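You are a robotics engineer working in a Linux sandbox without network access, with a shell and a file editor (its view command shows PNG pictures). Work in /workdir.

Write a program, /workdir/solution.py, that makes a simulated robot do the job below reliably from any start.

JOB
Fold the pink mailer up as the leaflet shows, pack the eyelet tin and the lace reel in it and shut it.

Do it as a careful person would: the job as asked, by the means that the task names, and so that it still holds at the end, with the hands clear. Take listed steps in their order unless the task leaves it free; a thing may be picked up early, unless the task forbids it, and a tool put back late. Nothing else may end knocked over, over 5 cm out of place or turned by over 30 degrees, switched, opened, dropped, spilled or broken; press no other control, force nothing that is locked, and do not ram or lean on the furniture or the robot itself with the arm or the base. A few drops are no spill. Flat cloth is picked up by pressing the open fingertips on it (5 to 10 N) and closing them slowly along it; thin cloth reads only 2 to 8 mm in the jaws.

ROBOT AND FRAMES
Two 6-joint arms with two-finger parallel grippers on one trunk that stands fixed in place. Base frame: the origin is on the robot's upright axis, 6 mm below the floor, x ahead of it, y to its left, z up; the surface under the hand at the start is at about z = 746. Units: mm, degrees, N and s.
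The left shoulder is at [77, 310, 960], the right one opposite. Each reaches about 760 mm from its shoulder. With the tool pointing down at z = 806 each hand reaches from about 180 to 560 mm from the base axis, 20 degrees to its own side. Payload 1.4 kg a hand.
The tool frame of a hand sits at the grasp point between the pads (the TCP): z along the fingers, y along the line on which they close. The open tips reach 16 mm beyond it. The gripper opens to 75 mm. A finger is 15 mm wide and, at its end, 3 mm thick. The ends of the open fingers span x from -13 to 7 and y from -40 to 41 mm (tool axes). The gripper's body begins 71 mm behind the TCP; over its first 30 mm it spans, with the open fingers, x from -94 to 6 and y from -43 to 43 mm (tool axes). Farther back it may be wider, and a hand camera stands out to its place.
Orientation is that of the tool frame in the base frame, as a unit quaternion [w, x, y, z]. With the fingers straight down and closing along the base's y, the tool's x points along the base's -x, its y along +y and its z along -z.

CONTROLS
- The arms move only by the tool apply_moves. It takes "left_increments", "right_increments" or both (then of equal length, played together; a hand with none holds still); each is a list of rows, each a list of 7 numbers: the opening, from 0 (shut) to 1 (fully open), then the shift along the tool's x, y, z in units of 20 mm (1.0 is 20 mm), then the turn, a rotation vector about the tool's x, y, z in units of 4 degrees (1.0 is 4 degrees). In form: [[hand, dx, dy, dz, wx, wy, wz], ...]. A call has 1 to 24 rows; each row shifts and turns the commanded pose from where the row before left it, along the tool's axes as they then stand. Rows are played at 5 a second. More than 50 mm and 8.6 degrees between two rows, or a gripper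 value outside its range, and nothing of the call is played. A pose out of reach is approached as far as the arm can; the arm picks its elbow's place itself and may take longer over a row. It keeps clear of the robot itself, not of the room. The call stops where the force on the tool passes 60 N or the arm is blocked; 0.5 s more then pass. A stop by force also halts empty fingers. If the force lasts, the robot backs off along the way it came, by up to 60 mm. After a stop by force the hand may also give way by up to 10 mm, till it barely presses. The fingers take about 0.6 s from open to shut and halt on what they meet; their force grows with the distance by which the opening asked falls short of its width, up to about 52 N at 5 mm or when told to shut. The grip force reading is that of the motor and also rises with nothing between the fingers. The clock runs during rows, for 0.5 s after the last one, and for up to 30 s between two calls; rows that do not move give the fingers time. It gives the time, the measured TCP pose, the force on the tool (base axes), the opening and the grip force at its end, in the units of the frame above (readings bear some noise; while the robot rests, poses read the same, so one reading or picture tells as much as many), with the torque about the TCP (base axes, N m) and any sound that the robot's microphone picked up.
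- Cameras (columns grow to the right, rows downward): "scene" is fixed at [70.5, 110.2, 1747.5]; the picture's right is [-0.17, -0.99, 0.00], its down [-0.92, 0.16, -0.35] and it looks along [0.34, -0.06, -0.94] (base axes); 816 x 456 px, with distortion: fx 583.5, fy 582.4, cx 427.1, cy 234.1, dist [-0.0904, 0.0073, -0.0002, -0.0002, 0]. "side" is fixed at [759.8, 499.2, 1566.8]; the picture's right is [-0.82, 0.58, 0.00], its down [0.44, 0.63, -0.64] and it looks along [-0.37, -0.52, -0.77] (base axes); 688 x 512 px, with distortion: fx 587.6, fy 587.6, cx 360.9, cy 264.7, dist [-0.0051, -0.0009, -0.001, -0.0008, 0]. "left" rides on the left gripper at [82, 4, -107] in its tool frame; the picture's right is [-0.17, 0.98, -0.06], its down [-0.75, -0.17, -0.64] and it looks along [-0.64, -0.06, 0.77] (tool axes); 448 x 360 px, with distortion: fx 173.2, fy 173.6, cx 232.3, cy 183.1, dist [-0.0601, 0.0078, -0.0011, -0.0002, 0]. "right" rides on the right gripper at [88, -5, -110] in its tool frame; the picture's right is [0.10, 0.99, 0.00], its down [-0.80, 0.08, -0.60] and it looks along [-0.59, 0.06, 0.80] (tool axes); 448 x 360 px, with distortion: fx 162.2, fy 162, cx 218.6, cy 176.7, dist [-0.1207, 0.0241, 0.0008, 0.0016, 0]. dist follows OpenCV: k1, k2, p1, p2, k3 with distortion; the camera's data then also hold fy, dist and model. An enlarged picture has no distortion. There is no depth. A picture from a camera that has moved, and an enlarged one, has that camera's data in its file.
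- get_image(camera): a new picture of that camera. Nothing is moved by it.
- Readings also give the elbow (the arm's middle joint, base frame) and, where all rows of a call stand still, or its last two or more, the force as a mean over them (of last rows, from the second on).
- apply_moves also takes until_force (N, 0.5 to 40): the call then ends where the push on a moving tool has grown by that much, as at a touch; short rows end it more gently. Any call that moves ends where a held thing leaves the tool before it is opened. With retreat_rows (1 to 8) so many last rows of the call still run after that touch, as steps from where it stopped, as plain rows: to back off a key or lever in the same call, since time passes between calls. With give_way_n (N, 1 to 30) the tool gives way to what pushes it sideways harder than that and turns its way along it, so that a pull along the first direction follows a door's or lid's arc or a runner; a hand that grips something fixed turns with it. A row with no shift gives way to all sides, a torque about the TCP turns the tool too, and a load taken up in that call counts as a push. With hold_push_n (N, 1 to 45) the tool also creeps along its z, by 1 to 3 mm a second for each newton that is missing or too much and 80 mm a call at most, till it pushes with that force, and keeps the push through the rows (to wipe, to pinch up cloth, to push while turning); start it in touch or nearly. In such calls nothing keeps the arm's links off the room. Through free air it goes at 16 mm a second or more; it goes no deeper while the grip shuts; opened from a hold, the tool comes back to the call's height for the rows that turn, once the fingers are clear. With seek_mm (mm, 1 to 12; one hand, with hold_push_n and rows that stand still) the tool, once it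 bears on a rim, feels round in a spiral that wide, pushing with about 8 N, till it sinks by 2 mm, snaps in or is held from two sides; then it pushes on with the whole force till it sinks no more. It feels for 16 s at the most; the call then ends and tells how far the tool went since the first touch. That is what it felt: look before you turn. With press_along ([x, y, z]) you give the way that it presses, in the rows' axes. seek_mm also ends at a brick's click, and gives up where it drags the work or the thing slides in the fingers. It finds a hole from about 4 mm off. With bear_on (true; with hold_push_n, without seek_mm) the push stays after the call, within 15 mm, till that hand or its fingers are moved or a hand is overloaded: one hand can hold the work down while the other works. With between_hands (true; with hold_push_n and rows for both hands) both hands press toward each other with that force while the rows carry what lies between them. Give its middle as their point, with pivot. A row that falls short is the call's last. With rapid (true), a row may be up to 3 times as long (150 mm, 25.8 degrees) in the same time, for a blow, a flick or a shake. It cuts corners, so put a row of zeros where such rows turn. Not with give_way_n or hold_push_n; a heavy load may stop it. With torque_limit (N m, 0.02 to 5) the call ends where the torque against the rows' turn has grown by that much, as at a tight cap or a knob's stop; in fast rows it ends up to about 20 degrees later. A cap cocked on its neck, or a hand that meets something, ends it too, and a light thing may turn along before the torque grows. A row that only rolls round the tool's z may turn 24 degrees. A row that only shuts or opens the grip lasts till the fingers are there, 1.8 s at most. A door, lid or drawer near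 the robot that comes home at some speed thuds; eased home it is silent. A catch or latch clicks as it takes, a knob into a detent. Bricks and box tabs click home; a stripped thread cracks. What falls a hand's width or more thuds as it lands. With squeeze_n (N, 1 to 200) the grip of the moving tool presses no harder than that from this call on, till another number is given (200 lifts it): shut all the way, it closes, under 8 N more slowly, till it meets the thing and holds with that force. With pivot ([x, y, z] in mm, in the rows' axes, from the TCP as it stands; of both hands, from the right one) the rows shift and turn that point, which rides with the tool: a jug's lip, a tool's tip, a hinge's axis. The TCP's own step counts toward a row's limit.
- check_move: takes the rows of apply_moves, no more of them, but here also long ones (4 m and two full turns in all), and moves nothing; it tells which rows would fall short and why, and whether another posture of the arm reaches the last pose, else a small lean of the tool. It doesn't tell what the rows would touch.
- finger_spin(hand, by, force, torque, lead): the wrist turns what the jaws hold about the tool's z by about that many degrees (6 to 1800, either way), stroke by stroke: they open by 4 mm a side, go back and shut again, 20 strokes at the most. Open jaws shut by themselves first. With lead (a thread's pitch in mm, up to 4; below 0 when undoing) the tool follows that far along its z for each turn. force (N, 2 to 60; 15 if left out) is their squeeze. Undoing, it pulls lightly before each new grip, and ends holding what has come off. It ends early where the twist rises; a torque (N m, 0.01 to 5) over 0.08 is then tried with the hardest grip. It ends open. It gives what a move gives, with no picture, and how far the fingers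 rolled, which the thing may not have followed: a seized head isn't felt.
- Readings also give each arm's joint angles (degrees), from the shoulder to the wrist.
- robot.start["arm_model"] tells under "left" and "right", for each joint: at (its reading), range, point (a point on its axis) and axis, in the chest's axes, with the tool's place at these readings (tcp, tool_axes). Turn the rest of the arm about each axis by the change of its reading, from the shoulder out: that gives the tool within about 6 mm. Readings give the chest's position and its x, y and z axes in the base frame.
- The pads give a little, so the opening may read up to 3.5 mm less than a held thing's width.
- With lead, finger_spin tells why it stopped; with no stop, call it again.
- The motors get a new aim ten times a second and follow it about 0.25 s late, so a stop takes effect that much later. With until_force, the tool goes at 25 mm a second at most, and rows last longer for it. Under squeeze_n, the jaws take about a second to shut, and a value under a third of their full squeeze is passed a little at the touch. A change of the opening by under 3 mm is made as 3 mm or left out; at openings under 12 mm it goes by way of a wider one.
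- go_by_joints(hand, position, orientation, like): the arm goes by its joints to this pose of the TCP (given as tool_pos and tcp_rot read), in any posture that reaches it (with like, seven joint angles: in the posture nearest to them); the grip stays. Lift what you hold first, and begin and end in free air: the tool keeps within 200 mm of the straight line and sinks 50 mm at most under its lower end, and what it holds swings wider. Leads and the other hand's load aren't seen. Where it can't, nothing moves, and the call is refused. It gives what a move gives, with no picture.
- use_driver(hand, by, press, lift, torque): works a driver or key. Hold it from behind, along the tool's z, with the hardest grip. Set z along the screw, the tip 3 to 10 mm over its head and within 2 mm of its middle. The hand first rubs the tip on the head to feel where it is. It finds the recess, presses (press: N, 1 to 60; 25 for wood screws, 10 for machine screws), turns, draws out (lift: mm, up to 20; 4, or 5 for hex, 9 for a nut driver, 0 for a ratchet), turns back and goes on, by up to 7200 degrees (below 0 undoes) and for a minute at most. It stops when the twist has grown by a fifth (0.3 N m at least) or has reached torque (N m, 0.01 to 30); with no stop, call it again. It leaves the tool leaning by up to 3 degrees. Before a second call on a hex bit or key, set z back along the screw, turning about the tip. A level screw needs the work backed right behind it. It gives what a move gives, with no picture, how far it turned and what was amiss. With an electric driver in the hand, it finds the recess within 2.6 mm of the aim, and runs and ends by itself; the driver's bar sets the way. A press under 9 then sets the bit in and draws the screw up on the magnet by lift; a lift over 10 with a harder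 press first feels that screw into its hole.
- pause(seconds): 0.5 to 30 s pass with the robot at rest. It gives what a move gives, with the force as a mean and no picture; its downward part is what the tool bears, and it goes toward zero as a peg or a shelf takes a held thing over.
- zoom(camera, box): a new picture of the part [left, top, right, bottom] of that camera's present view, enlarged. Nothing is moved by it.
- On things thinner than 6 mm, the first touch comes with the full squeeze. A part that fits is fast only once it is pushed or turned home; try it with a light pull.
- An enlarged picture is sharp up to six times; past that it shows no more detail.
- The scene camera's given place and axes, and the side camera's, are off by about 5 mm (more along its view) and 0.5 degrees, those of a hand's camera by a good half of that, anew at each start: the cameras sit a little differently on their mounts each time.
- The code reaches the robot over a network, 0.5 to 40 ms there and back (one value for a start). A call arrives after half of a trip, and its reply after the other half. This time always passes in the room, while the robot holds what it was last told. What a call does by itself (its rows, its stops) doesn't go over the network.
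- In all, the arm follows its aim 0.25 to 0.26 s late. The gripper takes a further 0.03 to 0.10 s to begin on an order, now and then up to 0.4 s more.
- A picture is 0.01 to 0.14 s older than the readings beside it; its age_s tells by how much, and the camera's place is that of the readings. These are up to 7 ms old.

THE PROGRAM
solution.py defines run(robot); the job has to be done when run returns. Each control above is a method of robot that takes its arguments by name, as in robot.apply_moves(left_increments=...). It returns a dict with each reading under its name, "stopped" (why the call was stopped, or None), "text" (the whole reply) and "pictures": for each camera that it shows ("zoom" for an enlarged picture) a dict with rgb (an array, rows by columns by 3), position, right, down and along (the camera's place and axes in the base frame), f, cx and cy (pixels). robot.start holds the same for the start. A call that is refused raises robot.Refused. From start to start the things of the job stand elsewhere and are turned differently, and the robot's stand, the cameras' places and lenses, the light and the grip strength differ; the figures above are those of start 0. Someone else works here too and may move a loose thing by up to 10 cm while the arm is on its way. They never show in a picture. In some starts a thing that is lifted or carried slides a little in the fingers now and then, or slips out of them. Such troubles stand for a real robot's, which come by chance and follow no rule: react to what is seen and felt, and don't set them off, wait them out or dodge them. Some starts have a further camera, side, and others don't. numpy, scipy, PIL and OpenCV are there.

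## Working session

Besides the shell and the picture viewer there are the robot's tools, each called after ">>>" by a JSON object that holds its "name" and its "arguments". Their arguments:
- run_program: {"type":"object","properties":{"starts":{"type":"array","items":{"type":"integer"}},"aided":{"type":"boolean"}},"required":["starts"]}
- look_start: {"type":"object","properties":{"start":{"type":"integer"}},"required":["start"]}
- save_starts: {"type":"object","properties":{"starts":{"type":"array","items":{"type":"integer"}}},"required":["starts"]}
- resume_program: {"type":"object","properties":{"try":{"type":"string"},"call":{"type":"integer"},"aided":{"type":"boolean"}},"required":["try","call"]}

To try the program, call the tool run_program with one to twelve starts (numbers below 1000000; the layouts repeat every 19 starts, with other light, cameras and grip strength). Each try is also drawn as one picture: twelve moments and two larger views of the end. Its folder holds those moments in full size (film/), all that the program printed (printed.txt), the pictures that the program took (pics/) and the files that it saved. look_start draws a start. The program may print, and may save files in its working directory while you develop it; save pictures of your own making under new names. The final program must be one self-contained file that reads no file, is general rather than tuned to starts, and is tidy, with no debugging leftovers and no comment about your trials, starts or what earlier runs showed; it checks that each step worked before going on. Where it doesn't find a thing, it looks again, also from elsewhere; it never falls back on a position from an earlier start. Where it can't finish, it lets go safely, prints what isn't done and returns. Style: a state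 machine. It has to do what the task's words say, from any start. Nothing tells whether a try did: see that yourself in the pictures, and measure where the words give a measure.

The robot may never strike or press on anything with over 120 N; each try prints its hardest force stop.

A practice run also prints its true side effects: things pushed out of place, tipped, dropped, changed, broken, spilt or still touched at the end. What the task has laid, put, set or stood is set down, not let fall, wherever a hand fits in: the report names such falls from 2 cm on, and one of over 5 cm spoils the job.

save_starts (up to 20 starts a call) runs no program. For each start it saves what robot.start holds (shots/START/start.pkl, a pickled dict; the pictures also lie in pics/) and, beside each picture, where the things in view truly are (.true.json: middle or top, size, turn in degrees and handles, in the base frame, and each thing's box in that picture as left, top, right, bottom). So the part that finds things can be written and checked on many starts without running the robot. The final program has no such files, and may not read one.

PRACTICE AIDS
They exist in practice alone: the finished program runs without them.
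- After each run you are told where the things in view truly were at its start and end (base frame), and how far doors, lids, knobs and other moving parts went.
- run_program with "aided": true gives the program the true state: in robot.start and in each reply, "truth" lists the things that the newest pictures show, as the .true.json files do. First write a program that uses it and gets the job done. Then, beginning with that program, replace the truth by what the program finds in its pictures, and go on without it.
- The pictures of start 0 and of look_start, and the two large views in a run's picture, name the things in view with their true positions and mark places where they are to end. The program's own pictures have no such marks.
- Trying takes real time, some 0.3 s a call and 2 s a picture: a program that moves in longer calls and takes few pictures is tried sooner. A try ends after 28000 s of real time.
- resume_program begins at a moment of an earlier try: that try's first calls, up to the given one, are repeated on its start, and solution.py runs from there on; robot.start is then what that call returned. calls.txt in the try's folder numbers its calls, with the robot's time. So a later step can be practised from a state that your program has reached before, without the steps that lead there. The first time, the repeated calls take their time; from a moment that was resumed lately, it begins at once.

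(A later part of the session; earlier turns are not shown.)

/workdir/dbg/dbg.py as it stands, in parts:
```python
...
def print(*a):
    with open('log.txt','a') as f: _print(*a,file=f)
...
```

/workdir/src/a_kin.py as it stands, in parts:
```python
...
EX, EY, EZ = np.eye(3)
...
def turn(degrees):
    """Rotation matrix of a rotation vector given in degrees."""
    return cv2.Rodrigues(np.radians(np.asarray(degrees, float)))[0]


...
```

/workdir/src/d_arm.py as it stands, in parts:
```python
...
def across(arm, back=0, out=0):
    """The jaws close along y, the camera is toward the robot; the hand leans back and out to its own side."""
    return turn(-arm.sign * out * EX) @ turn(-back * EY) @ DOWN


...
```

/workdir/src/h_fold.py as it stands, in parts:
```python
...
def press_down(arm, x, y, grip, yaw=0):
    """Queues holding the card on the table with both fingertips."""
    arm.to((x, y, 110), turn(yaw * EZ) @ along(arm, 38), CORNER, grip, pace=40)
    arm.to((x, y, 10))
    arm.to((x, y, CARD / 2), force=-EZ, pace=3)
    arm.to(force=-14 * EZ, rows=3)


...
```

```bash
cd /workdir && cat src/g_job.py src/h_fold.py src/z_run.py dbg/dbg.py mk.sh o.sh p.sh
```

```text
# ---------------------------------------------------------------- what the job knows

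BLANK_BOX = np.array([(x, y, 0) for x in (-135, 285) for y in (-230, 230)], float)


class Job:
    """The robot, and what it knows of the mailer and the table."""

    def __init__(self, robot):
        self.robot, self.body = robot, Body(robot)
        self.left, self.right = self.body.left, self.body.right
        self.scene_fix = np.eye(4)
        self.overview = self.mailer = None
        self.angles = dict.fromkeys(PANELS, 0.0)

    def other(self, arm):
        return self.body.arms[OTHER[arm.hand]]

    def set_mailer(self, pose):
        self.mailer = self.left.work = self.right.work = pose

    def scene(self, points=None):
        """A new view of the scene camera, enlarged round the points if some are given."""
        if points is None:
            picture = self.robot.get_image(camera='scene')['pictures']['scene']
        else:
            picture = self.robot.zoom(camera='scene', box=self.overview.box_round(points))['pictures']['zoom']
        return View(picture, self.scene_fix @ camera_pose(picture))

    def hand_view(self, arm):
        return View(self.robot.get_image(camera=arm.hand)['pictures'][arm.hand], arm.pose() @ arm.mount)

    def stand_back(self, *arms):
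        """Queues the way to where a hand is clear of the mailer and its camera watches it."""
        x, y, z = self.mailer[:3, 3]
        for arm in arms:
            arm.work = frame(origin=(np.clip(x, 300, 400), np.clip(y, -80, 80), z))
            arm.to((30, 230 * arm.sign, 130), across(arm, 0, 50), TIP, pace=40, swing=8)
            arm.work = self.mailer

    def look(self):
        self.stand_back(self.left, self.right)
        self.body.play()


def survey(job):
    """Finds the flat blank, and calibrates the scene camera and both arms on it."""
    park(job.body, job.left, job.right)
    job.overview = job.scene()
    rough, score = find_flat_blank(job.overview, vec(400, 0), TABLE_HEIGHT)
    view = job.scene(apply(rough, BLANK_BOX))
    told, view.pose = view.pose, inverse(rough) @ view.pose
    if score < 12 or not sight_flat_blank(view, (16, 8, 5, 3, 2)):
        raise Trouble('the flat mailer is not in sight')
    seen = told @ inverse(view.pose)
    blank = frame(turn(turn_of(seen[:3, :3]) * EZ), seen[:3, 3])
    fix = blank @ inverse(seen)
    job.scene_fix, job.overview.pose = fix @ job.scene_fix, fix @ job.overview.pose
    for arm in (job.left, job.right):
        calibrate_arm(job.body, arm, blank)
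    job.set_mailer(blank)


# ---------------------------------------------------------------- folding the tray

CORNER = vec(6.5, 0, 16)
SETTING_TIME = 6


def press_down(arm, x, y, grip, yaw=0):
    """Queues holding the card on the table with both fingertips."""
    arm.to((x, y, 110), turn(yaw * EZ) @ along(arm, 38), CORNER, grip, pace=40)
    arm.to((x, y, 10))
    arm.to((x, y, CARD / 2), force=-EZ, pace=3)
    arm.to(force=-14 * EZ, rows=3)


def let_up(arm):
    arm.to(rows=3)
    arm.by(10 * EZ, pace=5)
    arm.by(100 * EZ)


class Hinge:
    """A flat panel that turns about a crease: a point of the crease, the way the panel runs and its length."""

    def __init__(self, point, way, length):
        self.point, self.way, self.length = vec(*point, 0), vec(*way, 0), length
        self.axis = np.cross(self.way, EZ)

    def turned(self, angle, out, up=0):
        return turn(angle * self.axis) @ (out * self.way + up * EZ)

    def place(self, angle, out, up=0):
        return self.point + self.turned(angle, out, up)

    def angle_of(self, place):
        return np.degrees(np.arctan2(place[2] + 1, (place - self.point) @ self.way))

    def pad(self, rotation, height=0):
        """The point on the shut fingers that faces the panel's edge, at a height over their tips."""
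        x, y, _ = -self.way @ rotation
        return 6.5 if x > 0.1 else 0.7, np.sign(y) * (3 + 0.135 * height), 16 - height


def lift_edge(body, arm, hinge, rotation, top, push=5, roll=0.6):
    """Presses a fingertip against a flat panel's cut edge and lifts the panel by friction to an angle."""
    length, way = hinge.length, hinge.way
    arm.to(hinge.place(0, length + 8, 90), rotation, hinge.pad(rotation), 0, pace=40)
    arm.to(hinge.place(0, length + 8, 5))
    body.play()
    arm.to(hinge.place(0, length + 5, -2.5), force=-EZ, pace=2)
    arm.to(hinge.place(0, length + 4, -2.5), force=-6 * EZ)
    body.play()
    for out, inward, down in ((3, 0, 2.5), (-1, 2, 2.5), (-2, push + 2, 3), (-2, push + 2, 5), (-2, push, 3)):
        arm.to(hinge.place(0, length + out, -3), force=-inward * way - down * EZ, pace=2)
    body.play()
    reached = aim = 0
    lift = 1.2
    for _ in range(8):
        for aim in np.linspace(aim, min(reached + 18, top + 3), 4)[1:]:
            arm.to(hinge.place(aim, length - 2, -1.5), turn(roll * min(aim, 55) * hinge.axis) @ rotation,
                   force=hinge.turned(aim, -push, lift), pace=9, swing=5)
        body.play()
        reached = hinge.angle_of(arm.place())
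        lift += 0.1 * (aim - reached)
        if reached > top - 3:
            break
    for out in (0, 3, 12):
        arm.to(hinge.place(min(reached, top + 5), length + out))
    arm.by(hinge.turned(top, 8), rotation=rotation)


def push_over(body, arm, hinge, rotation, rest, lean, push):
    """Lays a panel that stands a little open over flat, and holds it there till its crease has set."""
    length, way = hinge.length, hinge.way
    height = length * sin(rest) - 2
    leaning = turn(-lean * hinge.axis) @ rotation
    edge = hinge.place(rest, length, -1.5)
    arm.to(edge + 12 * way + 10 * EZ, leaning, hinge.pad(rotation, height), 0)
    arm.to(edge + 10 * way)
    body.play()
    arm.to(edge + 3 * way, pace=3)
    arm.to(edge, force=-2 * way, pace=3)
    arm.to(force=-push * way)
    body.play()
    for angle in np.arange(rest + 5, 91, 7):
        inward = np.interp(angle, (50, 80), (push, 0))
        arm.to(hinge.place(angle, length - 1, -1.5), force=hinge.turned(angle, -inward, 1.5), pace=12)
    for angle in (*range(100, 173, 9), 174, 174):
        arm.to(hinge.place(angle, length - height, -1.5),
               turn(-np.interp(angle, (110, 160), (lean, 0)) * hinge.axis) @ rotation, hinge.pad(rotation),
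               force=hinge.turned(angle, 0, angle / 30), pace=12)
    body.play()
    body.pause(SETTING_TIME)
    for angle in (160, 145, 130, 115, 100, 85, 75):
        arm.to(hinge.place(angle, length - height, -1.5), leaning, pace=15)
    arm.by(60 * EZ)


def fold_back_ear(job, arm):
    holder, s = job.other(arm), arm.sign
    hinge = Hinge((75, 75 * s), (0, s), 45)
    press_down(holder, 0, -25 * s, 45)
    job.body.play()
    lift_edge(job.body, arm, hinge, turn(40 * s * EZ) @ across(arm), 42, 5, 0.5)
    push_over(job.body, arm, hinge, across(arm), 15, 12, 4)
    job.stand_back(arm)
    job.body.play()
    let_up(holder)
    job.angles[arm.hand + ' back ear'] = 102


def on_back_ear(arm, angle):
    return vec(49, 75 * arm.sign, 0) + turn(-angle * EY) @ vec(39, 0, 29)


def swing_back_wall(job, arm, back, end):
    """Pinches the standing back ear and turns the back wall up by it. The hand keeps its hold."""
    start = job.angles['back']
    beside = on_back_ear(arm, start) - 4 * arm.sign * EY
    arm.to(beside + turn(-back * EY) @ vec(-15, 0, 70), across(arm, back), (0, 0, 8), 30, pace=40)
    arm.to(beside + turn(-back * EY) @ vec(0, 0, 30))
    arm.to(beside, pace=10)
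    job.body.play()
    arm.to(on_back_ear(arm, start), grip=0, rows=5)
    job.body.play(squeeze_n=18)
    if not 1 < arm.width < 5:
        raise Trouble('the fingers missed the back ear')
    for angle in np.linspace(start, end, int((end - start) / 5) + 2):
        arm.to(on_back_ear(arm, angle), across(arm, back + angle - start), force=turn(-angle * EY) @ vec(-0.6, 0, 0.8))
    job.body.play()
    job.angles['back'] = end


def leave_pinch(arm, grip=24):
    arm.to(grip=grip, rows=3)
    arm.by(70 * EZ)


def raise_back_wall(job):
    start = job.angles['back']
    back = max(4, start - 40)
    end = min(88, start + 52 - back)
    press_down(job.left, -25, 35, 36)
    job.body.play()
    swing_back_wall(job, job.right, back, end)
    job.body.pause(SETTING_TIME)
    leave_pinch(job.right)
    job.stand_back(job.right)
    job.body.play()
    let_up(job.left)
    job.angles['back'] = 0.58 * end


def slide(job, arm, target):
    """Slides the mailer over the table under two fingertips."""
    press_down(arm, -32, 10 * arm.sign, 66)
    job.body.play()
    way = unit(target[:3, 3] - job.mailer[:3, 3])
    arm.work = target
    arm.to((-32, 10 * arm.sign, CARD / 2), along(arm, 38), force=4 * way @ target[:3, :3] - 12 * EZ, pace=6, swing=2)
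    job.body.play()
    arm.to(arm.place(), force=-8 * EZ)
    let_up(arm)
    job.set_mailer(target)


def lift_front_wall(job):
    arm, holder = job.right, job.left
    press_down(holder, -15, 22, 60, -36)
    job.body.play()
    lift_edge(job.body, arm, Hinge((-49, -62), (-1, 0), 61.5), turn(45 * EZ) @ along(arm), 38, 4, 0.4)
    arm.by(60 * EZ)
    job.stand_back(arm)
    job.body.play()
    let_up(holder)
    job.angles['front'] = 13


def fold_front_wall(job):
    arm, holder = job.right, job.left
    press_down(holder, -5, 140, 70)
    job.body.play()
    arm.to((-122, -30, 90), along(arm), TIP, 0, pace=40)
    push_over(job.body, arm, Hinge((-49, -30), (-1, 0), 61.5), along(arm), job.angles['front'], 8, 3)
    job.stand_back(arm)
    job.body.play()
    let_up(holder)
    job.angles['front'] = 100


def hold_front_wall(job, arm):
    """Holds the mailer down by its front wall, and that upright."""
    hinge = Hinge((-49, 48 * arm.sign), (-1, 0), 61.5)
    above = hinge.place(job.angles['front'], 110)
    arm.to(above, along(arm, 36), TIP, 34, pace=40)
    arm.to(hinge.place(job.angles['front'], 45) - 8 * arm.sign * EY - 4 * EZ, pace=15)
    job.body.play()
    arm.to(hinge.place(91, 41) - 8 * arm.sign * EY, along(arm, 36, -1))
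    arm.to(grip=0, rows=5)
    job.body.play(squeeze_n=18)
    if not 1 < arm.width < 5:
        raise Trouble('the fingers missed the front wall')
    arm.to(force=-8 * EZ, rows=2)
    job.body.play()
    job.angles['front'] = 91


def sweep_flat(body, arm, crease, way, side, radius, rotation):
    """Sweeps a flap of an upright panel round with one finger, and pinches it flat on the panel till it has set."""
    grip = min(74, radius + 24)
    finger = (0, np.sign(rotation[:, 1] @ side) * (grip / 2 + 1.5), 16)

    def behind(angle):
        clear = 1.5 + 3 * abs(cos(angle)) + 9 * abs(sin(angle))
        return crease + radius * (cos(angle) * way + sin(angle) * side) + clear * (sin(angle) * way - cos(angle) * side)

    arm.to(behind(-22) + 75 * EZ, rotation, finger, grip, pace=40)
    arm.to(behind(-22), pace=15)
    body.play(squeeze_n=200)
    for angle in range(0, 151, 15):
        arm.to(behind(angle), pace=10)
        if angle in (45, 90):
            body.play()
    body.play()
    flat = crease - (radius + 2) * way
    for width in range(int(grip) - 10, 14, -10):
        arm.to(flat + (min((behind(150) - crease) @ side, width - 3) - width / 2) * side, point=TIP, grip=width)
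    arm.to(flat + 1.5 * side, grip=0, rows=4)
    body.play(squeeze_n=8)
    body.pause(SETTING_TIME)
    arm.to(flat + 7 * side, grip=22, rows=2)
    arm.to(flat, grip=grip, rows=2)
    for angle in range(135, 59, -15):
        arm.to(behind(angle), point=finger, pace=15)
    arm.by(75 * EZ)


def fold_front_ear(job, arm):
    holder, s = job.other(arm), arm.sign
    hold_front_wall(job, holder)
    sweep_flat(job.body, arm, vec(-49, 75 * s, 18), s * EY, EX, 33, along(arm, 35))
    job.stand_back(arm)
    job.body.play()
    leave_pinch(holder)
    job.angles[arm.hand + ' front ear'] = 102


def lift_side_wall(job, arm):
    holder, s = job.other(arm), arm.sign
    hold_front_wall(job, holder)
    lift_edge(job.body, arm, Hinge((-22, 142.7 * s), (0, s), 62.8), across(arm), 68, 6)
    arm.by(50 * EZ)
    job.stand_back(arm)
    job.body.play()
    leave_pinch(holder)
    job.angles.update({arm.hand + ' top': 7, arm.hand + ' inner': 17})


def on_inner_wall(arm, x, outer, rolled, out, under=1.5):
    """A place under the inner wall, with the outer wall at one angle and the two creases of the roll at another."""
    angles = {arm.hand + ' outer': outer, arm.hand + ' top': rolled, arm.hand + ' inner': rolled}
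    return apply(panel_poses(angles)[arm.hand + ' inner'], (x, arm.sign * (146.2 + out), -under))


def roll_side_wall(job, arm):
    body, s, x, back = job.body, arm.sign, -12, 25
    edge = apply(panel_poses(job.angles)[arm.hand + ' inner'], (x, 205.5 * s, -1.5))
    arm.to(edge + (0, 14 * s, 60), across(arm), (0.7, -41.6 * s, 4), 74, pace=40)
    arm.to(edge + 12 * s * EY, pace=15)
    body.play(squeeze_n=200)
    arm.to(edge + 5 * s * EY, pace=3)
    arm.to(edge, force=-3 * s * EY, pace=2)
    body.play()
    for outer, rolled, inward, up in ((3, 12, 3, 1), (10, 20, 3, 1), (20, 27, 2, 0.5), (32, 31, 1, 0)):
        arm.to(on_inner_wall(arm, x, outer, rolled, 58), force=(0, -s * inward, up), pace=9)
    body.play()
    for outer, rolled, out in ((45, 33, 48), (58, 37, 46), (70, 41, 40), (80, 45, 30), (88, 50, 25)):
        arm.to(on_inner_wall(arm, x, outer, rolled, out, 2.5), across(arm, back, 15), (3, -39 * s, 16),
               force=(0, -0.5 * s, -0.5), pace=9, swing=5)
    body.play()
    for rolled, grip, lean, out in ((57, 58, 14, 25), (63, 50, 12, 28), (69, 40, 10, 31), (75, 30, 8, 34)):
        arm.to(on_inner_wall(arm, x, 90, rolled, out, 2.5), across(arm, back, lean), (3, -s * (grip / 2 + 1), 16), grip,
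               force=-2 * EZ, pace=4)
        body.play()
    for grip in (22, 16):
        arm.to((x, s * (79.7 - grip / 2), 22), across(arm, back, grip / 4), (3, 0, 16), grip, pace=3)
        body.play()
    arm.to((x, 74.8 * s, 22), across(arm, back, 1), grip=0, rows=6)
    body.play(squeeze_n=10)
    for force in (6, 12, 18):
        arm.to((x, 74.8 * s, 22 - force / 3), force=-force * EZ, rows=2)
        body.play()
    arm.to(rows=2)
    job.angles.update({arm.hand + ' outer': 90, arm.hand + ' top': 90, arm.hand + ' inner': 90})


def hold_back_wall(job):
    swing_back_wall(job, job.right, job.angles['back'] - 37, 87)


def lock_left_wall(job):
    roll_side_wall(job, job.left)
    leave_pinch(job.left, 40)
    job.body.play()


STEPS = [
    ('survey', survey),
    ('left back ear', lambda job: fold_back_ear(job, job.left)),
    ('right back ear', lambda job: fold_back_ear(job, job.right)),
    ('back 1', raise_back_wall),
    ('back 2', raise_back_wall),
    ('slide', lambda job: slide(job, job.left, frame(origin=(392, np.clip(job.mailer[1, 3], -40, 20), job.mailer[2, 3])))),
    ('lift front', lift_front_wall),
    ('front', fold_front_wall),
    ('right front ear', lambda job: fold_front_ear(job, job.right)),
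    ('left front ear', lambda job: fold_front_ear(job, job.left)),
    ('lift right', lambda job: lift_side_wall(job, job.right)),
    ('lift left', lambda job: lift_side_wall(job, job.left)),
    ('hold back+', hold_back_wall),
    ('lock left+', lock_left_wall),
]


# ======== debugging wrapper ========
import pickle, time, traceback, sys
np.set_printoptions(precision=1,suppress=True,linewidth=200)
_print=print
def print(*a):
    with open('log.txt','a') as f: _print(*a,file=f)
TRUE={'pink mailer '+k.replace('wing','lid wing').replace('outer','outer wall').replace('inner','inner wall').replace('top','wall top').replace('flap','tuck flap')+(' wall' if k in('front','back') else ''):k for k in PANELS}
def short(a,lim=1.5): return ' '.join('%s=%.0f'%(''.join(w[0] for w in k.split()) if ' ' in k else k,a[k]) for k in PANELS if k in a and abs(a[k])>lim)
class Count:
    def __init__(s,robot): s.robot=robot; s.start=robot.start; s.n=0; s.Refused=robot.Refused; s.T={}; s.new={}; s.t=0; s.W=None; s.note(robot.start); s.trace=(); s.side=None
    def note(s,r):
        s.t=r.get('t',s.t)
        for t in r.get('truth',[]): s.T[t['name']]=s.new[t['name']]=t
        ex=[l for l in r.get('text','').split('\n') if l and not l.startswith(('t:','left_','right_','chest')) and 'joints allow' not in l]
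        if ex and s.n and 'pictures' not in r or ex and not r.get('pictures'): print('  TEXT',s.n,[e[:150] for e in ex])
    def __getattr__(s,k):
        f=getattr(s.robot,k)
        def g(**kw): s.n+=1; r=f(**kw); s.note(r); return r
        return g
    def angles(s,new=False): return {k:t['now'] for n,t in (s.new if new else s.T).items() if (k:=TRUE.get(n)) and 'now' in t}
    def pose(s,name='pink mailer'):
        m=s.T[name]; return (np.eye(4) if s.W is None else s.W)@frame(turn(EZ*(m['yaw']+90*(name=='pink mailer'))),m['centre'])
def side_zoom(job,half=150,p=(20,0,50)):
    R=job.robot; box=apply(job.mailer,vec(*p)+half*np.array([(1,0,0),(-1,0,0),(0,1,0),(0,-1,0),(0,0,1),(0,0,-1)]))
    if R.side is None: job.scene(box)
    else: R.zoom(camera='side',box=R.side.box_round(box))
def peek(job,cams=('left','right'),tag=''):
    R=job.robot; R.new={}
    for c in cams:
        if c=='side': side_zoom(job,*CFG.get('zoom',()))
        else: R.get_image(camera=c)
    if 'pink mailer' in R.T:
        d=inverse(job.mailer)@R.pose(); print('     ==',tag,R.n,d[:3,3].round(),'%.0f'%turn_of(d[:3,:3])[2],R.T['pink mailer']['tilt'] or '',short(R.angles(True)))
_play=Body.play
def play(s,**o):
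    mv=[a for a in s.arms.values() if a.queue]; _play(s,**o)
    if s.robot.trace and mv:
        f=traceback.extract_stack()[-2]
        if f.name=='look': return
        for a in mv: print(' ',f.name[:12],a.hand[0],'goal',apply(inverse(a.work)@a.goal,a.point),'off',a.place()-apply(inverse(a.work)@a.goal,a.point),'w',a.width)
        peek(JOB,[mv[0].hand if c=='own' else OTHER[mv[0].hand] if c=='other' else c for c in s.robot.trace])
Body.play=play
_vinit=View.__init__
def vinit(s,picture,pose): _vinit(s,picture,pose); s.picture=picture
View.__init__=vinit
def pack_view(v): return dict(v.picture,rgb=cv2.imencode('.png',v.picture['rgb'])[1],pose=v.pose)
def slim(v): return v and dict(v.picture,rgb=v.picture['rgb'].shape,pose=v.pose)
def fat(d): return d and View(dict(d,rgb=np.zeros(d['rgb'],'u1')),d['pose'])
_look=Job.look
def look(job):
    R=job.robot; _look(job); R.new={}
    views=[job.scene(apply(job.mailer,np.vstack([BLANK_BOX,(50,0,230)]))),job.hand_view(job.left),job.hand_view(job.right)]
    if 'pink mailer' not in R.T: return
    pickle.dump(dict(views=[pack_view(v) for v in views],angles=dict(job.angles),mailer=job.mailer,true=R.angles(),pose=R.pose(),T=R.T,W=R.W,q={h:(a.joints()[0],a.pose(),a.width) for h,a in job.body.arms.items()}),open('look_%03d.pkl'%R.n,'wb'))
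    peek(job,(),'look'); job.angles.update(R.angles()); d=inverse(job.mailer)@R.pose()
    if np.hypot(*d[:2,3])>1.6 or abs(turn_of(d[:3,:3])[2])>.9: p=R.pose(); p[2,3]=job.mailer[2,3]; job.set_mailer(p)
Job.look=look
def mark(job,name):
    R=job.robot
    d=dict(job={k:v for k,v in job.__dict__.items() if k not in('robot','body','left','right','overview')},overview=slim(job.overview),side=slim(R.side),arms={h:a.__dict__ for h,a in job.body.arms.items()},R=dict(n=R.n,T=R.T,W=R.W),name=name)
    pickle.dump(d,open('mark_%03d.pkl'%R.n,'wb')); print('MARK',R.n,name,'t=%.0f'%R.t)
def run(robot):
    global JOB
    R=Count(robot); names=[s[0] for s in STEPS]; first=0
    if RESUME:
        d=pickle.loads(RESUME); job=Job.__new__(Job); job.__dict__.update(d['job']); job.robot=R; R.__dict__.update(d['R']); job.overview=fat(d['overview']); R.side=fat(d['side'])
        b=job.body=Body.__new__(Body); b.robot=R; b.news=''; b.arms={h:Arm.__new__(Arm) for h in HANDS}
        for h in HANDS: b.arms[h].__dict__.update(d['arms'][h])
        job.left,job.right=b.left,b.right=b.arms.values(); first=names.index(CFG.get('first',d['name']))
    else:
        job=Job(R); p=robot.start['pictures'].get('side'); R.side=p and View(p,camera_pose(p))
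    JOB=job
    for name,act in STEPS[first:]:
        mark(job,name); R.trace=CFG.get('cams',('own',)) if name in CFG.get('trace',()) else ()
        try:
            act(job)
            if name=='survey' and 'pink mailer' in R.T: R.W=None; R.W=job.mailer@inverse(R.pose()); print('W',R.W[:3,3],*[np.round(a.errors[0],1) for a in job.body.arms.values()])
            if not name.endswith('+'): job.look()
        except Trouble as t: print('TROUBLE',t,[(f.name,f.line[:90]) for f in traceback.extract_tb(sys.exc_info()[2])[1:] if f.name not in('to','add','by','play','<lambda>')]); return
        if name==CFG.get('last'): break
    i=names.index(name)+1; mark(job,names[i] if i<len(names) else 'end')
_fit=fit_arm
def fit_arm(*a):
    m=_fit(*a); print('fit',a[0].hand,m); return m
# usage: mk.sh "<cfg dict>" [mark.pkl] [extra.py]
cd /workdir; python3 - "$1" "$2" > /tmp/res.py <<'PY'
import sys
print('\nCFG=dict(%s)'%sys.argv[1]); print('RESUME=',repr(open(sys.argv[2],'rb').read()) if sys.argv[2] else None)
PY
cat src/*.py /tmp/res.py dbg/dbg.py $3 > solution.py; python3 tools/mock2.py 2>&1 | grep -v '\^\^' | tail -${N:-25}; date
# usage: o.sh [run dir] 
cd /workdir; d=${1:-$(ls -dt runs/*/ | head -1)}; echo $d; cut -c1-220 $d/log.txt; tail -5 $d/printed.txt; date
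# usage: p.sh dir cols w pattern first count
cd /workdir; python3 tools/mont.py v/m.png $2 $3 $(ls runs/$1*/pics/*.png | grep -E "$4" | tail -n $5 | head -n ${6:-99})
```

```bash
cd /workdir && cat src/c_see.py src/e_cal.py; cat tools/mock2.py tools/env.py tools/t13.py tools/mont.py
```

```text
# ---------------------------------------------------------------- pictures

TABLE_HEIGHT = 746


def camera_pose(picture):
    """The camera's pose in the base frame, as the robot tells it."""
    u, _, v = np.linalg.svd(np.column_stack([picture['right'], picture['down'], picture['along']]))
    return frame(u @ v, picture['position'])


def nudge(values):
    return frame(turn(values[:3]), values[3:])


def sample(image, pixels):
    """The image's values at an array of pixels; 0 outside it."""
    grid = np.clip(pixels, -1e4, 1e4).astype('f4').reshape(len(pixels), -1, 2)
    return cv2.remap(image, grid, None, cv2.INTER_LINEAR).reshape(pixels.shape[:-1] + image.shape[2:])


class View:
    """A picture and the pose of its camera."""

    def __init__(self, picture, pose):
        self.pose = pose
        self.rgb = cv2.GaussianBlur(picture['rgb'].astype('f4'), (0, 0), 0.7)
        self.size = vec(*self.rgb.shape[1::-1])
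        self.focal = vec(picture['f'], picture.get('fy', picture['f']))
        self.centre = vec(picture['cx'], picture['cy'])
        self.distortion = picture.get('dist')
        red, green, blue = cv2.split(self.rgb)
        self.pink = red - green + 1.2 * np.minimum(blue - green, 0)

    def pixels(self, points, pose=None):
        """Where points show; those that the lens doesn't take in land far outside the picture."""
        local = apply(inverse(self.pose if pose is None else pose), points)
        flat = local[..., :2] / np.maximum(local[..., 2:], 5)
        if self.distortion is not None:
            k1, k2, p1, p2, k3 = self.distortion
            x, y = flat[..., 0], flat[..., 1]
            r = np.minimum(x * x + y * y, 2.5)
            gain = np.where(r < 2.5, 1 + k1 * r + k2 * r ** 2 + k3 * r ** 3, 3)
            flat = np.stack([x * gain + 2 * p1 * x * y + p2 * (r + 2 * x * x),
                             y * gain + 2 * p2 * x * y + p1 * (r + 2 * y * y)], -1)
        return self.centre + self.focal * flat

    def holds(self, pixels):
        return ((pixels > 1) & (pixels < self.size - 2)).all(-1)

    def box_round(self, points):
        pixels = self.pixels(points)
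        return np.r_[np.maximum(pixels.min(0), 0), np.minimum(pixels.max(0), self.size)].tolist()


class Plan:
    """A grid over a level plane: rows run along x and columns along y."""

    def __init__(self, low, high, step):
        self.low, self.step = vec(*low), step
        self.xy = np.stack(np.meshgrid(*(np.arange(a, b, step) for a, b in zip(low, high)), indexing='ij'), -1)

    def pixels(self, view, height):
        return view.pixels(np.dstack([self.xy, np.full(self.xy.shape[:2], height)]))

    def cells(self, points):
        return ((np.asarray(points)[..., :2] - self.low) / self.step)[..., ::-1]

    def mask(self, outlines):
        mask = np.zeros(self.xy.shape[:2], 'u1')
        for outline in outlines:
            cv2.fillPoly(mask, [np.round(self.cells(outline) * 16).astype('i4')], 1, shift=4)
        return mask


def disc(radius):
    return cv2.getStructuringElement(cv2.MORPH_ELLIPSE, (2 * int(radius) + 1,) * 2)


def find_flat_blank(view, middle, height):
    """The pose of the flat blank on a level plane, to some millimetres, and how well it matches."""
    plan, patch = Plan(middle - 620, middle + 620, 4), Plan((-292, -292), (293, 293), 4)
    pink = np.clip(sample(view.pink, plan.pixels(view, height)), 0, 50)
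    best = (0, None)
    for yaw in range(-180, 180, 3):
        inside = patch.mask([outline @ turn(yaw * EZ).T for *_, outline in PANELS.values()])
        ring = cv2.dilate(inside, disc(6)) - inside
        match = cv2.matchTemplate(pink, (inside / inside.sum() - ring / ring.sum()).astype('f4'), cv2.TM_CCORR)
        _, score, _, (column, row) = cv2.minMaxLoc(match)
        if score > best[0]:
            best = (score, frame(turn(yaw * EZ), (*plan.xy[row, column] + 292, height)))
    return best[::-1]


def blank_rim():
    """Points on the upper rim of the flat blank that have bare table beside them, and their outward normals."""
    plan = Plan((-130, -230), (280, 230), 0.5)
    card = plan.mask([outline for *_, outline in PANELS.values()])
    points, normals = np.vstack([RIMS[name][0] for name in PANELS]), np.vstack([RIMS[name][1] for name in PANELS])
    free = sample(card, plan.cells(points[:, None] + normals[:, None] * vec(3, 6, 9)[:, None])).max(1) == 0
    free &= (abs(points[:, 1]) < 204) | (abs(points[:, 0]) > 12)
    return points[free] + CARD / 2 * EZ, normals[free]


BLANK_RIM = blank_rim()


def rim_contrast(view, pose):
    points, normals = BLANK_RIM
    pixels = view.pixels(points[::3, None] + normals[::3, None] * vec(-7, 7)[:, None], pose)
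    pink = np.clip(sample(view.pink, pixels), 0, 45)
    return (pink[:, 0] - pink[:, 1]) @ view.holds(pixels).all(1)


def sight_flat_blank(view, reaches):
    """Corrects the camera's pose by the flat blank's rim. Tells whether the rim was found."""
    points, normals = BLANK_RIM
    for reach in reaches:
        pixels = view.pixels(points)
        along = unit(view.pixels(points + np.cross(normals, EZ)) - pixels)
        across = along[:, ::-1] * (-1, 1)
        across *= np.sign(((view.pixels(points + normals) - pixels) * across).sum(1))[:, None]
        steps = np.arange(-reach - 3, reach + 3.1, 0.25)
        lines = pixels[:, None] + across[:, None] * steps[:, None]
        pink, light = sample(view.pink, lines), sample(view.rgb, lines).mean(-1)
        peak = gaussian_filter1d(pink, 2, order=1)[:, 12:-12].argmin(1)
        rows = np.arange(len(peak))
        good = view.holds(lines).all(1) & (pink[rows, peak] - pink[rows, peak + 24] > 16)
        good &= light[rows, peak + 24] > 0.4 * light[rows, peak]
        if good.sum() < 80:
            return False
        found = lines[rows, peak + 12][good]
        fit = least_squares(lambda x: ((view.pixels(points[good], view.pose @ nudge(x)) - found) * across[good]).sum(1),
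                            np.zeros(6), loss='cauchy', f_scale=max(0.4, reach / 6), max_nfev=30)
        view.pose = view.pose @ nudge(fit.x)
    return np.mean(abs(fit.fun) < 1) > 0.7


# ---------------------------------------------------------------- calibration on the flat blank

# Rows: joint offsets, sag, play under weight, play when driven, the arm's stand, the camera's mount.
ERROR_MEANS = np.array([[0] * 6, [0, 0.045, 0.03, 0.3, 0.2, 0], [0] * 6, [-0.15, -0.03, 0, -0.03, -0.04, -0.04],
                        [0] * 6, [0] * 6])
ERROR_SPREADS = np.array([[3] * 6, [0.05, 0.05, 0.05, 0.3, 0.3, 0.3], [0.1, 0.1, 0.1, 0.2, 0.2, 0.2], [0.1] * 6,
                          [0.7, 0.7, 1, 12, 12, 12], [0.3, 0.3, 0.3, 3, 3, 3]])

# Hand postures and fingertip places (x, y to the hand's side, z) from which a hand's camera sights the blank.
SIGHTINGS = [
    (across, 0, 50, (30, 200, 120)), (across, 30, 25, (70, 130, 90)), (across, 45, 0, (50, 70, 100)),
    (across, 20, -15, (0, 40, 70)), (across, 0, 0, (50, 120, 60)), (across, 5, 10, (-10, 170, 70)),
    (along, 45, 0, (0, 110, 70)), (along, 35, 25, (80, 40, 90)), (along, 30, -10, (-20, 10, 60)),
    (along, 0, 0, (-50, 30, 70)), (along, 10, 35, (40, 70, 100)),
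]


def sight_from_afar(view):
    """Finds the flat blank in a view whose direction is off by several degrees."""
    turns = [view.pose @ frame(turn((x, y, z))) for x in range(-12, 13, 3) for y in range(-12, 13, 3) for z in (-4, 0, 4)]
    view.pose = max(turns, key=lambda pose: rim_contrast(view, pose))
    return sight_flat_blank(view, (14, 8, 5, 3, 2))


def fit_arm(arm, blank, mount, sightings):
    """Fits the arm's errors to camera poses that were sighted on the blank. Gives the misses in millimetres."""
    def model(x):
        x = ERROR_MEANS + x.reshape(6, 6) * ERROR_SPREADS
        return x[:4], blank @ nudge(x[4]) @ inverse(blank), mount @ nudge(x[5])

    def misses(x):
        errors, stand, camera = model(x)
        steps = [inverse(stand @ chain(arm.hand, q + (errors * causes).sum(0))[0]) @ blank @ seen @ inverse(camera)
                 for q, causes, seen in sightings]
        return np.array([np.r_[step[:3, 3], 3 * turn_of(step[:3, :3])] for step in steps])

    fit = least_squares(lambda x: np.r_[misses(x).ravel(), x / 2], np.zeros(36), loss='soft_l1', max_nfev=25)
    arm.errors, arm.stand, arm.mount = model(fit.x)
    return np.linalg.norm(misses(fit.x)[:, :3], axis=1)


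def park(body, *arms):
    for arm in arms:
        arm.work = np.eye(4)
        arm.to((230, 430 * arm.sign, 930), DOWN, TIP, pace=40, swing=8)
    body.play()


def sighting_poses(arm, blank):
    """The sighting poses that this arm can take, each brought toward the middle of its reach as far as needed."""
    for posture, first, second, (x, y, z) in SIGHTINGS:
        rotation, place = posture(arm, first, second), apply(blank, (x, y * arm.sign, z))
        for share in np.arange(0, 1, 0.1):
            tip = place + share * (vec(370, 130 * arm.sign, place[2]) - place)
            q, room = arm.joints_at(frame(rotation, tip - rotation @ TIP))
            if room > 6 and chest_gap(arm_balls(arm.hand, q)) > 45:
                yield tip, rotation
                break


def calibrate_arm(body, arm, blank):
    shots = []
    for tip, rotation in list(sighting_poses(arm, blank)):
        arm.to(tip, rotation, TIP, grip=0, pace=40, swing=8)
        arm.to()
        body.play()
        picture = body.robot.get_image(camera=arm.hand)['pictures'][arm.hand]
        mount = inverse(arm.read) @ camera_pose(picture)
        shots.append((*arm.joints(), View(picture, inverse(blank) @ arm.pose() @ arm.mount)))
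    park(body, arm)
    sightings = [(q, causes, view.pose) for q, causes, view in shots if sight_from_afar(view)]
    if len(sightings) < 6 or np.median(fit_arm(arm, blank, mount, sightings)) > 1.5:
        raise Trouble(f'the {arm.hand} camera does not find the blank where it lay')
    body.forget_moves()
"""dry run of solution.py: kinematic checks and clearances"""
import sys,pickle,os,traceback; sys.path[:0]=['/workdir','/workdir/tools']; os.chdir('/tmp')
import solution as S, numpy as np, hand as H
from scipy.spatial.transform import Rotation
S.print=lambda *a: print(*a) if a[0] in('TROUBLE',) else None
class R:
    Refused=KeyError
    def __init__(s):
        s.start=pickle.load(open('/workdir/shots/0/start.pkl','rb')); s.r={k:v for k,v in s.start.items() if k!='pictures'}; s.r['text']=''; s.T={h:S.reading(s.r,h) for h in S.HANDS}; s.t=0
    def apply_moves(s,**k):
        s.r=dict(s.r); s.t+=.5+.2*max(len(k.get(h+'_increments',[])) for h in S.HANDS)
        for h,a in S.JOB.body.arms.items():
            T=S.chain(h,a.q)[0]; q=Rotation.from_matrix(T[:3,:3]).as_quat(); s.r[h+'_tcp_rot']=[q[3],*q[:3]]; s.r[h+'_tool_pos']=T[:3,3]; s.r[h+'_gripper_width']=Any(a.grip)
        return s.r
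    def pause(s,seconds): s.t+=seconds; return s.r
    def get_image(s,**k): return dict(s.r,pictures=s.start['pictures'])
    def zoom(s,camera,box): return dict(s.r,pictures={'zoom':s.start['pictures'][camera]})
class Any(float):
    __lt__=__gt__=lambda s,o:True
_p=S._play
def play(b,**o):
    job=S.JOB; worst={}; paths=[[q for *_,q in a.queue] or [a.q] for a in b.arms.values()]
    for i in range(max(map(len,paths))): worst['arms']=min(worst.get('arms',99),S.arm_gap(*(S.arm_balls(h,p[min(i,len(p)-1)]) for h,p in zip(S.HANDS,paths)))-8)
    for h,a in b.arms.items():
        for aim,g,q in a.queue:
            P=S.inverse(job.mailer)@a.stand@S.chain(h,q+(a.errors*S.error_causes(h,q)).sum(0))[0]; qa,room=S.joints_for(h,aim)
            m=H.gaps(P,round(g/3)*3,job.angles,tip=-10); m['low']-=15; m['chest']=S.chest_gap(S.arm_balls(h,qa))-18; m['room']=room+1
            for k,v in m.items(): worst[h[0]+' '+k]=min(worst.get(h[0]+' '+k,99),v)
    w={k:round(v) for k,v in worst.items() if v<3}
    if w: print('  warn',[(f.name,f.lineno) for f in traceback.extract_stack() if f.name not in('play','<module>','run','<lambda>')],w)
    _p(b,**o)
S._play=play; S.Body.check_apart=lambda s:None; S.Job.look=S._look; S.peek=lambda *a:None; _m=S.mark; S.mark=lambda j,n:print(n)
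def survey(job): x,y,a=map(float,sys.argv[1:4] or (334,-16,-11)); job.set_mailer(S.frame(S.turn(S.EZ*a),(x,y,742))); S.park(job.body,job.left,job.right)
S.STEPS[0]=('survey',survey)
r=R(); S.run(r); print('mock time',round(r.t))
import glob,pickle,json,sys,time
for _f in sorted(glob.glob('/workdir/src/*.py')): exec(compile(open(_f).read(),_f,'exec'))
sys.path.insert(0,'/workdir/tools')
from mont import mont
from PIL import Image
np.set_printoptions(precision=1,suppress=True,linewidth=200)
def shot(k):
    s=pickle.load(open(f'/workdir/shots/{k}/start.pkl','rb')); th={}
    for f in glob.glob(f'/workdir/shots/{k}/pics/*.true.json'): th.update({t['name']:t for t in json.load(open(f))['things']})
    return s,th
def show(ims,cols=4,w=400,labels=None): mont([Image.fromarray(np.clip(i,0,255).astype('u1')) for i in ims],'/workdir/v/m.png',cols,w,labels)
import hand as H, itertools
class _A:
    def __init__(s,h): s.hand=h; s.sign=SIGN[h]
LA,RA=_A('left'),_A('right')
def P(p,R,pt=(0,0,16)): return frame(R,vec(*p)-R@vec(*pt))
def pair(l,r,at=(392,0,0)):
    M=frame(turn(at[2]*EZ),(at[0],at[1],742)); (ql,ml),(qr,mr)=joints_for('left',M@l),joints_for('right',M@r); bl,br=arm_balls('left',ql),arm_balls('right',qr)
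    return dict(arms=round(arm_gap(bl,br)),room=(round(ml),round(mr)),chest=round(min(chest_gap(bl),chest_gap(br))))
from env import *
for at in ((392,0,0),(392,40,0),(392,-40,0),(420,0,0),(392,0,10),(392,0,-10)):
 print(at)
 for rb in (38,45,55):
  r=P(on_back_ear(RA,87),across(RA,rb),(0,0,8))
  for lb in (22,35,45):
    print(' ',rb,lb,[[pair(P(on_inner_wall(LA,-12,90,rolled,out,2.5),across(LA,lb,lean+dl),(3,-(g/2+1),16)),r,at)['arms'] for rolled,g,lean,out in ((57,58,12,25),(63,50,8,28),(69,40,4,31),(75,30,0,34),(90,10,0,38))] for dl in (0,8)])
import sys
from PIL import Image, ImageDraw
def mont(files,out,cols=3,w=600,labels=None,crop=None):
    ims=[Image.open(f).convert('RGB') if isinstance(f,str) else f for f in files]
    if crop: ims=[i.crop(crop) for i in ims]
    ims=[i.resize((w,int(i.height*w/i.width)),Image.LANCZOS) for i in ims]
    h=max(i.height for i in ims); rows=(len(ims)+cols-1)//cols
    M=Image.new('RGB',(w*cols,h*rows))
    for k,i in enumerate(ims):
        M.paste(i,(k%cols*w,k//cols*h))
        d=ImageDraw.Draw(M); t=labels[k] if labels else (files[k].split('/')[-1] if isinstance(files[k],str) else str(k))
        d.rectangle([k%cols*w,k//cols*h,k%cols*w+6*len(t)+4,k//cols*h+12],fill='black'); d.text((k%cols*w+2,k//cols*h),t,fill='yellow')
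    M.save(out)
if __name__=='__main__':
    mont(sys.argv[4:],sys.argv[1],int(sys.argv[2]),int(sys.argv[3]))
```

View /workdir/start0/pics/000_scene.png

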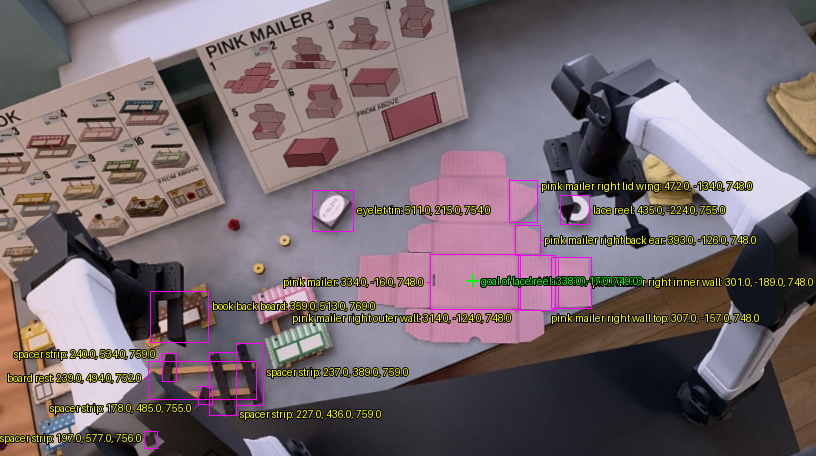

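```bash
cd /workdir && python3 - <<'E'
import re
p='src/h_fold.py'; s=open(p).read()
s=s.replace("press_down(holder, 0, -25 * s, 45)","press_down(holder, 0, -50 * s, 45)")
s=s.replace("turn(40 * s * EZ) @ across(arm), 42, 5, 0.5)","turn(20 * s * EZ) @ across(arm), 42, 5, 0.5)")
open(p,'w').write(s)
p='src/z_run.py'; s=open(p).read()
s=s.replace("(392,","(410,")
open(p,'w').write(s)
E
N=45 sh mk.sh "trace=[]" runs/041_start0/mark_053.pkl
```

```text
left back ear
right back ear
back 1
back 2
  warn [('raise_back_wall', 820), ('swing_back_wall', 805)] {'r chest': 1}
slide
  warn [('slide', 836)] {'l left back ear': -1, 'l back': -1}
lift front
front
right front ear
  warn [('fold_front_ear', 915), ('hold_front_wall', 875)] {'l front': 1}
  warn [('fold_front_ear', 915), ('hold_front_wall', 879)] {'l front': 1}
  warn [('fold_front_ear', 916), ('sweep_flat', 898)] {'r right front ear': -1}
  warn [('fold_front_ear', 916), ('sweep_flat', 904)] {'r front': -1, 'r right front ear': -1}
left front ear
  warn [('fold_front_ear', 915), ('hold_front_wall', 875)] {'r front': -1}
  warn [('fold_front_ear', 915), ('hold_front_wall', 879)] {'r front': -1}
  warn [('fold_front_ear', 916), ('sweep_flat', 898)] {'l left front ear': -1}
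  warn [('fold_front_ear', 916), ('sweep_flat', 904)] {'l front': -1, 'l left front ear': -1}
lift right
  warn [('lift_side_wall', 925), ('hold_front_wall', 875)] {'l front': -1}
  warn [('lift_side_wall', 925), ('hold_front_wall', 879)] {'l front': -1}
lift left
  warn [('lift_side_wall', 925), ('hold_front_wall', 875)] {'r front': -1}
  warn [('lift_side_wall', 925), ('hold_front_wall', 879)] {'r front': -1}
hold back+
lock left+
  warn [('lock_left_wall', 977), ('roll_side_wall', 962)] {'l left front ear': 1}
  warn [('lock_left_wall', 977), ('roll_side_wall', 964)] {'l left front ear': -1}
  warn [('lock_left_wall', 977), ('roll_side_wall', 967)] {'l left front ear': -1}
  warn [('lock_left_wall', 977), ('roll_side_wall', 967)] {'l left front ear': -1}
  warn [('lock_left_wall', 977), ('roll_side_wall', 967)] {'l left front ear': -1}
  warn [('lock_left_wall', 979)] {'l left front ear': -1, 'l left outer': 1, 'l left top': -1, 'l left inner': 2}
end
mock time 370
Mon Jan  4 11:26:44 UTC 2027
```

```bash
cd /workdir && N=3 sh mk.sh "trace=['lift front','front'],cams=('own','side'),last='front'" runs/041_start0/mark_053.pkl
```

```text
front
right front ear
mock time 218
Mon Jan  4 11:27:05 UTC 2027
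```

>>> {"name": "resume_program", "arguments": {"try": "041_start0", "call": 53, "aided": true}}

```text
start 0: the program ran to its end; ended at 151 s after 37 calls; force stops 0; side effects: mailer is still touched; mailer right back ear is still touched; picture: runs/043_start0/film.png
truly, at the start (base frame, mm): pink mailer middle [334.0, -16.0, 748.0], turned -101.0 degrees; eyelet tin middle [511.0, 215.0, 754.0], turned -42.0 degrees; pink mailer inside top [338.0, -17.0, 749.0], turned -101.0 degrees; lace reel middle [435.0, -224.0, 755.0], turned 5.0 degrees; spacer strip middle [227.0, 436.0, 759.0], turned 12.0 degrees; board rest middle [239.0, 494.0, 752.0], turned -6.0 degrees; spacer strip middle [240.0, 534.0, 759.0], turned -12.0 degrees; spacer strip middle [237.0, 389.0, 759.0], turned 12.0 degrees; pink mailer right inner wall middle [301.0, -189.0, 748.0], turned to -0.0 degrees (shut 90.0, open 0.0); pink mailer right wall top middle [307.0, -157.0, 748.0], turned to -0.0 degrees (shut 90.0, open 0.0); spacer strip middle [178.0, 485.0, 755.0], turned -26.0 degrees; pink mailer right back ear middle [393.0, -126.0, 748.0], turned to 0.0 degrees (shut 90.0, open 0.0); pink mailer right outer wall middle [314.0, -124.0, 748.0], turned to -0.0 degrees (shut 90.0, open 0.0); book back board middle [359.0, 513.0, 769.0], turned -78.0 degrees; spacer strip middle [197.0, 577.0, 756.0], turned 12.0 degrees; pink mailer right lid wing middle [472.0, -134.0, 748.0], turned to 0.0 degrees (shut 90.0, open 0.0)
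truly, at the end (base frame, mm): pink mailer middle [338.0, -17.0, 748.0], turned -101.0 degrees; eyelet tin middle [511.0, 215.0, 754.0], turned -42.0 degrees; pink mailer inside top [341.0, -17.0, 749.0], turned -101.0 degrees; lace reel middle [435.0, -224.0, 755.0], turned 5.0 degrees; pink mailer right back ear middle [401.0, -103.0, 769.0], turned to 95.4 degrees (shut 90.0, open 0.0); pink mailer front wall middle [260.0, -2.0, 748.0], turned to 0.0 degrees (shut 90.0, open 0.0); pink mailer left outer wall middle [358.0, 91.0, 748.0], turned to 0.0 degrees (shut 90.0, open 0.0); pink mailer left front ear middle [279.0, 92.0, 748.0], turned to 0.0 degrees (shut 90.0, open 0.0); pink mailer right lid wing middle [475.0, -133.0, 748.0], turned to 0.0 degrees (shut 90.0, open 0.0); pink mailer back wall middle [416.0, -31.0, 748.0], turned to -0.0 degrees (shut 90.0, open 0.0); pink mailer right outer wall middle [317.0, -124.0, 748.0], turned to 0.0 degrees (shut 90.0, open 0.0); pink mailer left wall top middle [364.0, 124.0, 748.0], turned to -0.0 degrees (shut 90.0, open 0.0); pink mailer left back ear middle [427.0, 38.0, 769.0], turned to 102.3 degrees (shut 90.0, open 0.0); pink mailer lid middle [492.0, -46.0, 748.0], turned to 0.0 degrees (shut 90.0, open 0.0); pink mailer right wall top middle [311.0, -157.0, 748.0], turned to -0.0 degrees (shut 90.0, open 0.0); pink mailer left inner wall middle [370.0, 156.0, 748.0], turned to -0.0 degrees (shut 90.0, open 0.0)
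truly, parts that move: pink mailer right inner wall turns from 90 (shut) to 0 (open) degrees: -0 at the start, -0 to -0 on the way, -0 at the end; pink mailer right wall top turns from 90 (shut) to 0 (open) degrees: -0 at the start, -0 to -0 on the way, -0 at the end; pink mailer right back ear turns from 90 (shut) to 0 (open) degrees: 0 at the start, 0 to 172 on the way, 95.4 at the end; pink mailer right outer wall turns from 90 (shut) to 0 (open) degrees: -0 at the start, -0 to -0 on the way, 0 at the end; pink mailer right lid wing turns from 90 (shut) to 0 (open) degrees: 0 at the start, 0 to 0 on the way, 0 at the end; pink mailer left inner wall turns from 90 (shut) to 0 (open) degrees: -0 at the start, -0 to -0 on the way, -0 at the end; pink mailer left wall top turns from 90 (shut) to 0 (open) degrees: -0 at the start, -0 to -0 on the way, -0 at the end; pink mailer left outer wall turns from 90 (shut) to 0 (open) degrees: -0 at the start, -0 to -0 on the way, 0 at the end
```

```bash
cd /workdir && sh o.sh
```

```text
runs/043_start0/
MARK 53 left back ear t=57
     == look 69 [2. 0. 0.] 0  
MARK 69 right back ear t=97
     == look 86 [1. 0. 0.] 0  
MARK 86 back 1 t=140
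TROUBLE the fingers missed the back ear [('raise_back_wall', 'swing_back_wall(job, job.right, back, end)'), ('swing_back_wall', "raise Trouble('the fingers missed the back ear')")]
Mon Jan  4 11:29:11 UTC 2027
```

```bash
cd /workdir && sed -i 's/R=job.robot; R.new={}\n    for c in cams/X/' dbg/dbg.py && python3 - <<'E'
p='/workdir/dbg/dbg.py'; s=open(p).read()
s=s.replace("R=job.robot; R.new={}\n    for c in cams:","R=job.robot\n    if cams: R.new={}\n    for c in cams:")
s=s.replace("except Trouble as t: print('TROUBLE',t,","except Trouble as t: print('TROUBLE',t,job.left.width,job.right.width,")
open(p,'w').write(s)
E
tail -5 runs/043_start0/calls.txt | cut -c1-400; ls runs/043_start0 runs/043_start0/film
```

```text
86 139.8 s get_image
87 145.3 s apply_moves
88 146.4 s apply_moves
89 149.6 s apply_moves
90 151.1 s apply_moves
runs/043_start0:
calls.txt
film
film.png
log.txt
look_069.pkl
look_086.pkl
mark_053.pkl
mark_069.pkl
mark_086.pkl
pics
printed.txt
solution.py

runs/043_start0/film:
00_57s.png
01_62s.png
02_75s.png
03_81s.png
04_88s.png
05_97s.png
06_109s.png
07_117s.png
08_124s.png
09_131s.png
10_150s.png
11_151s.png
```

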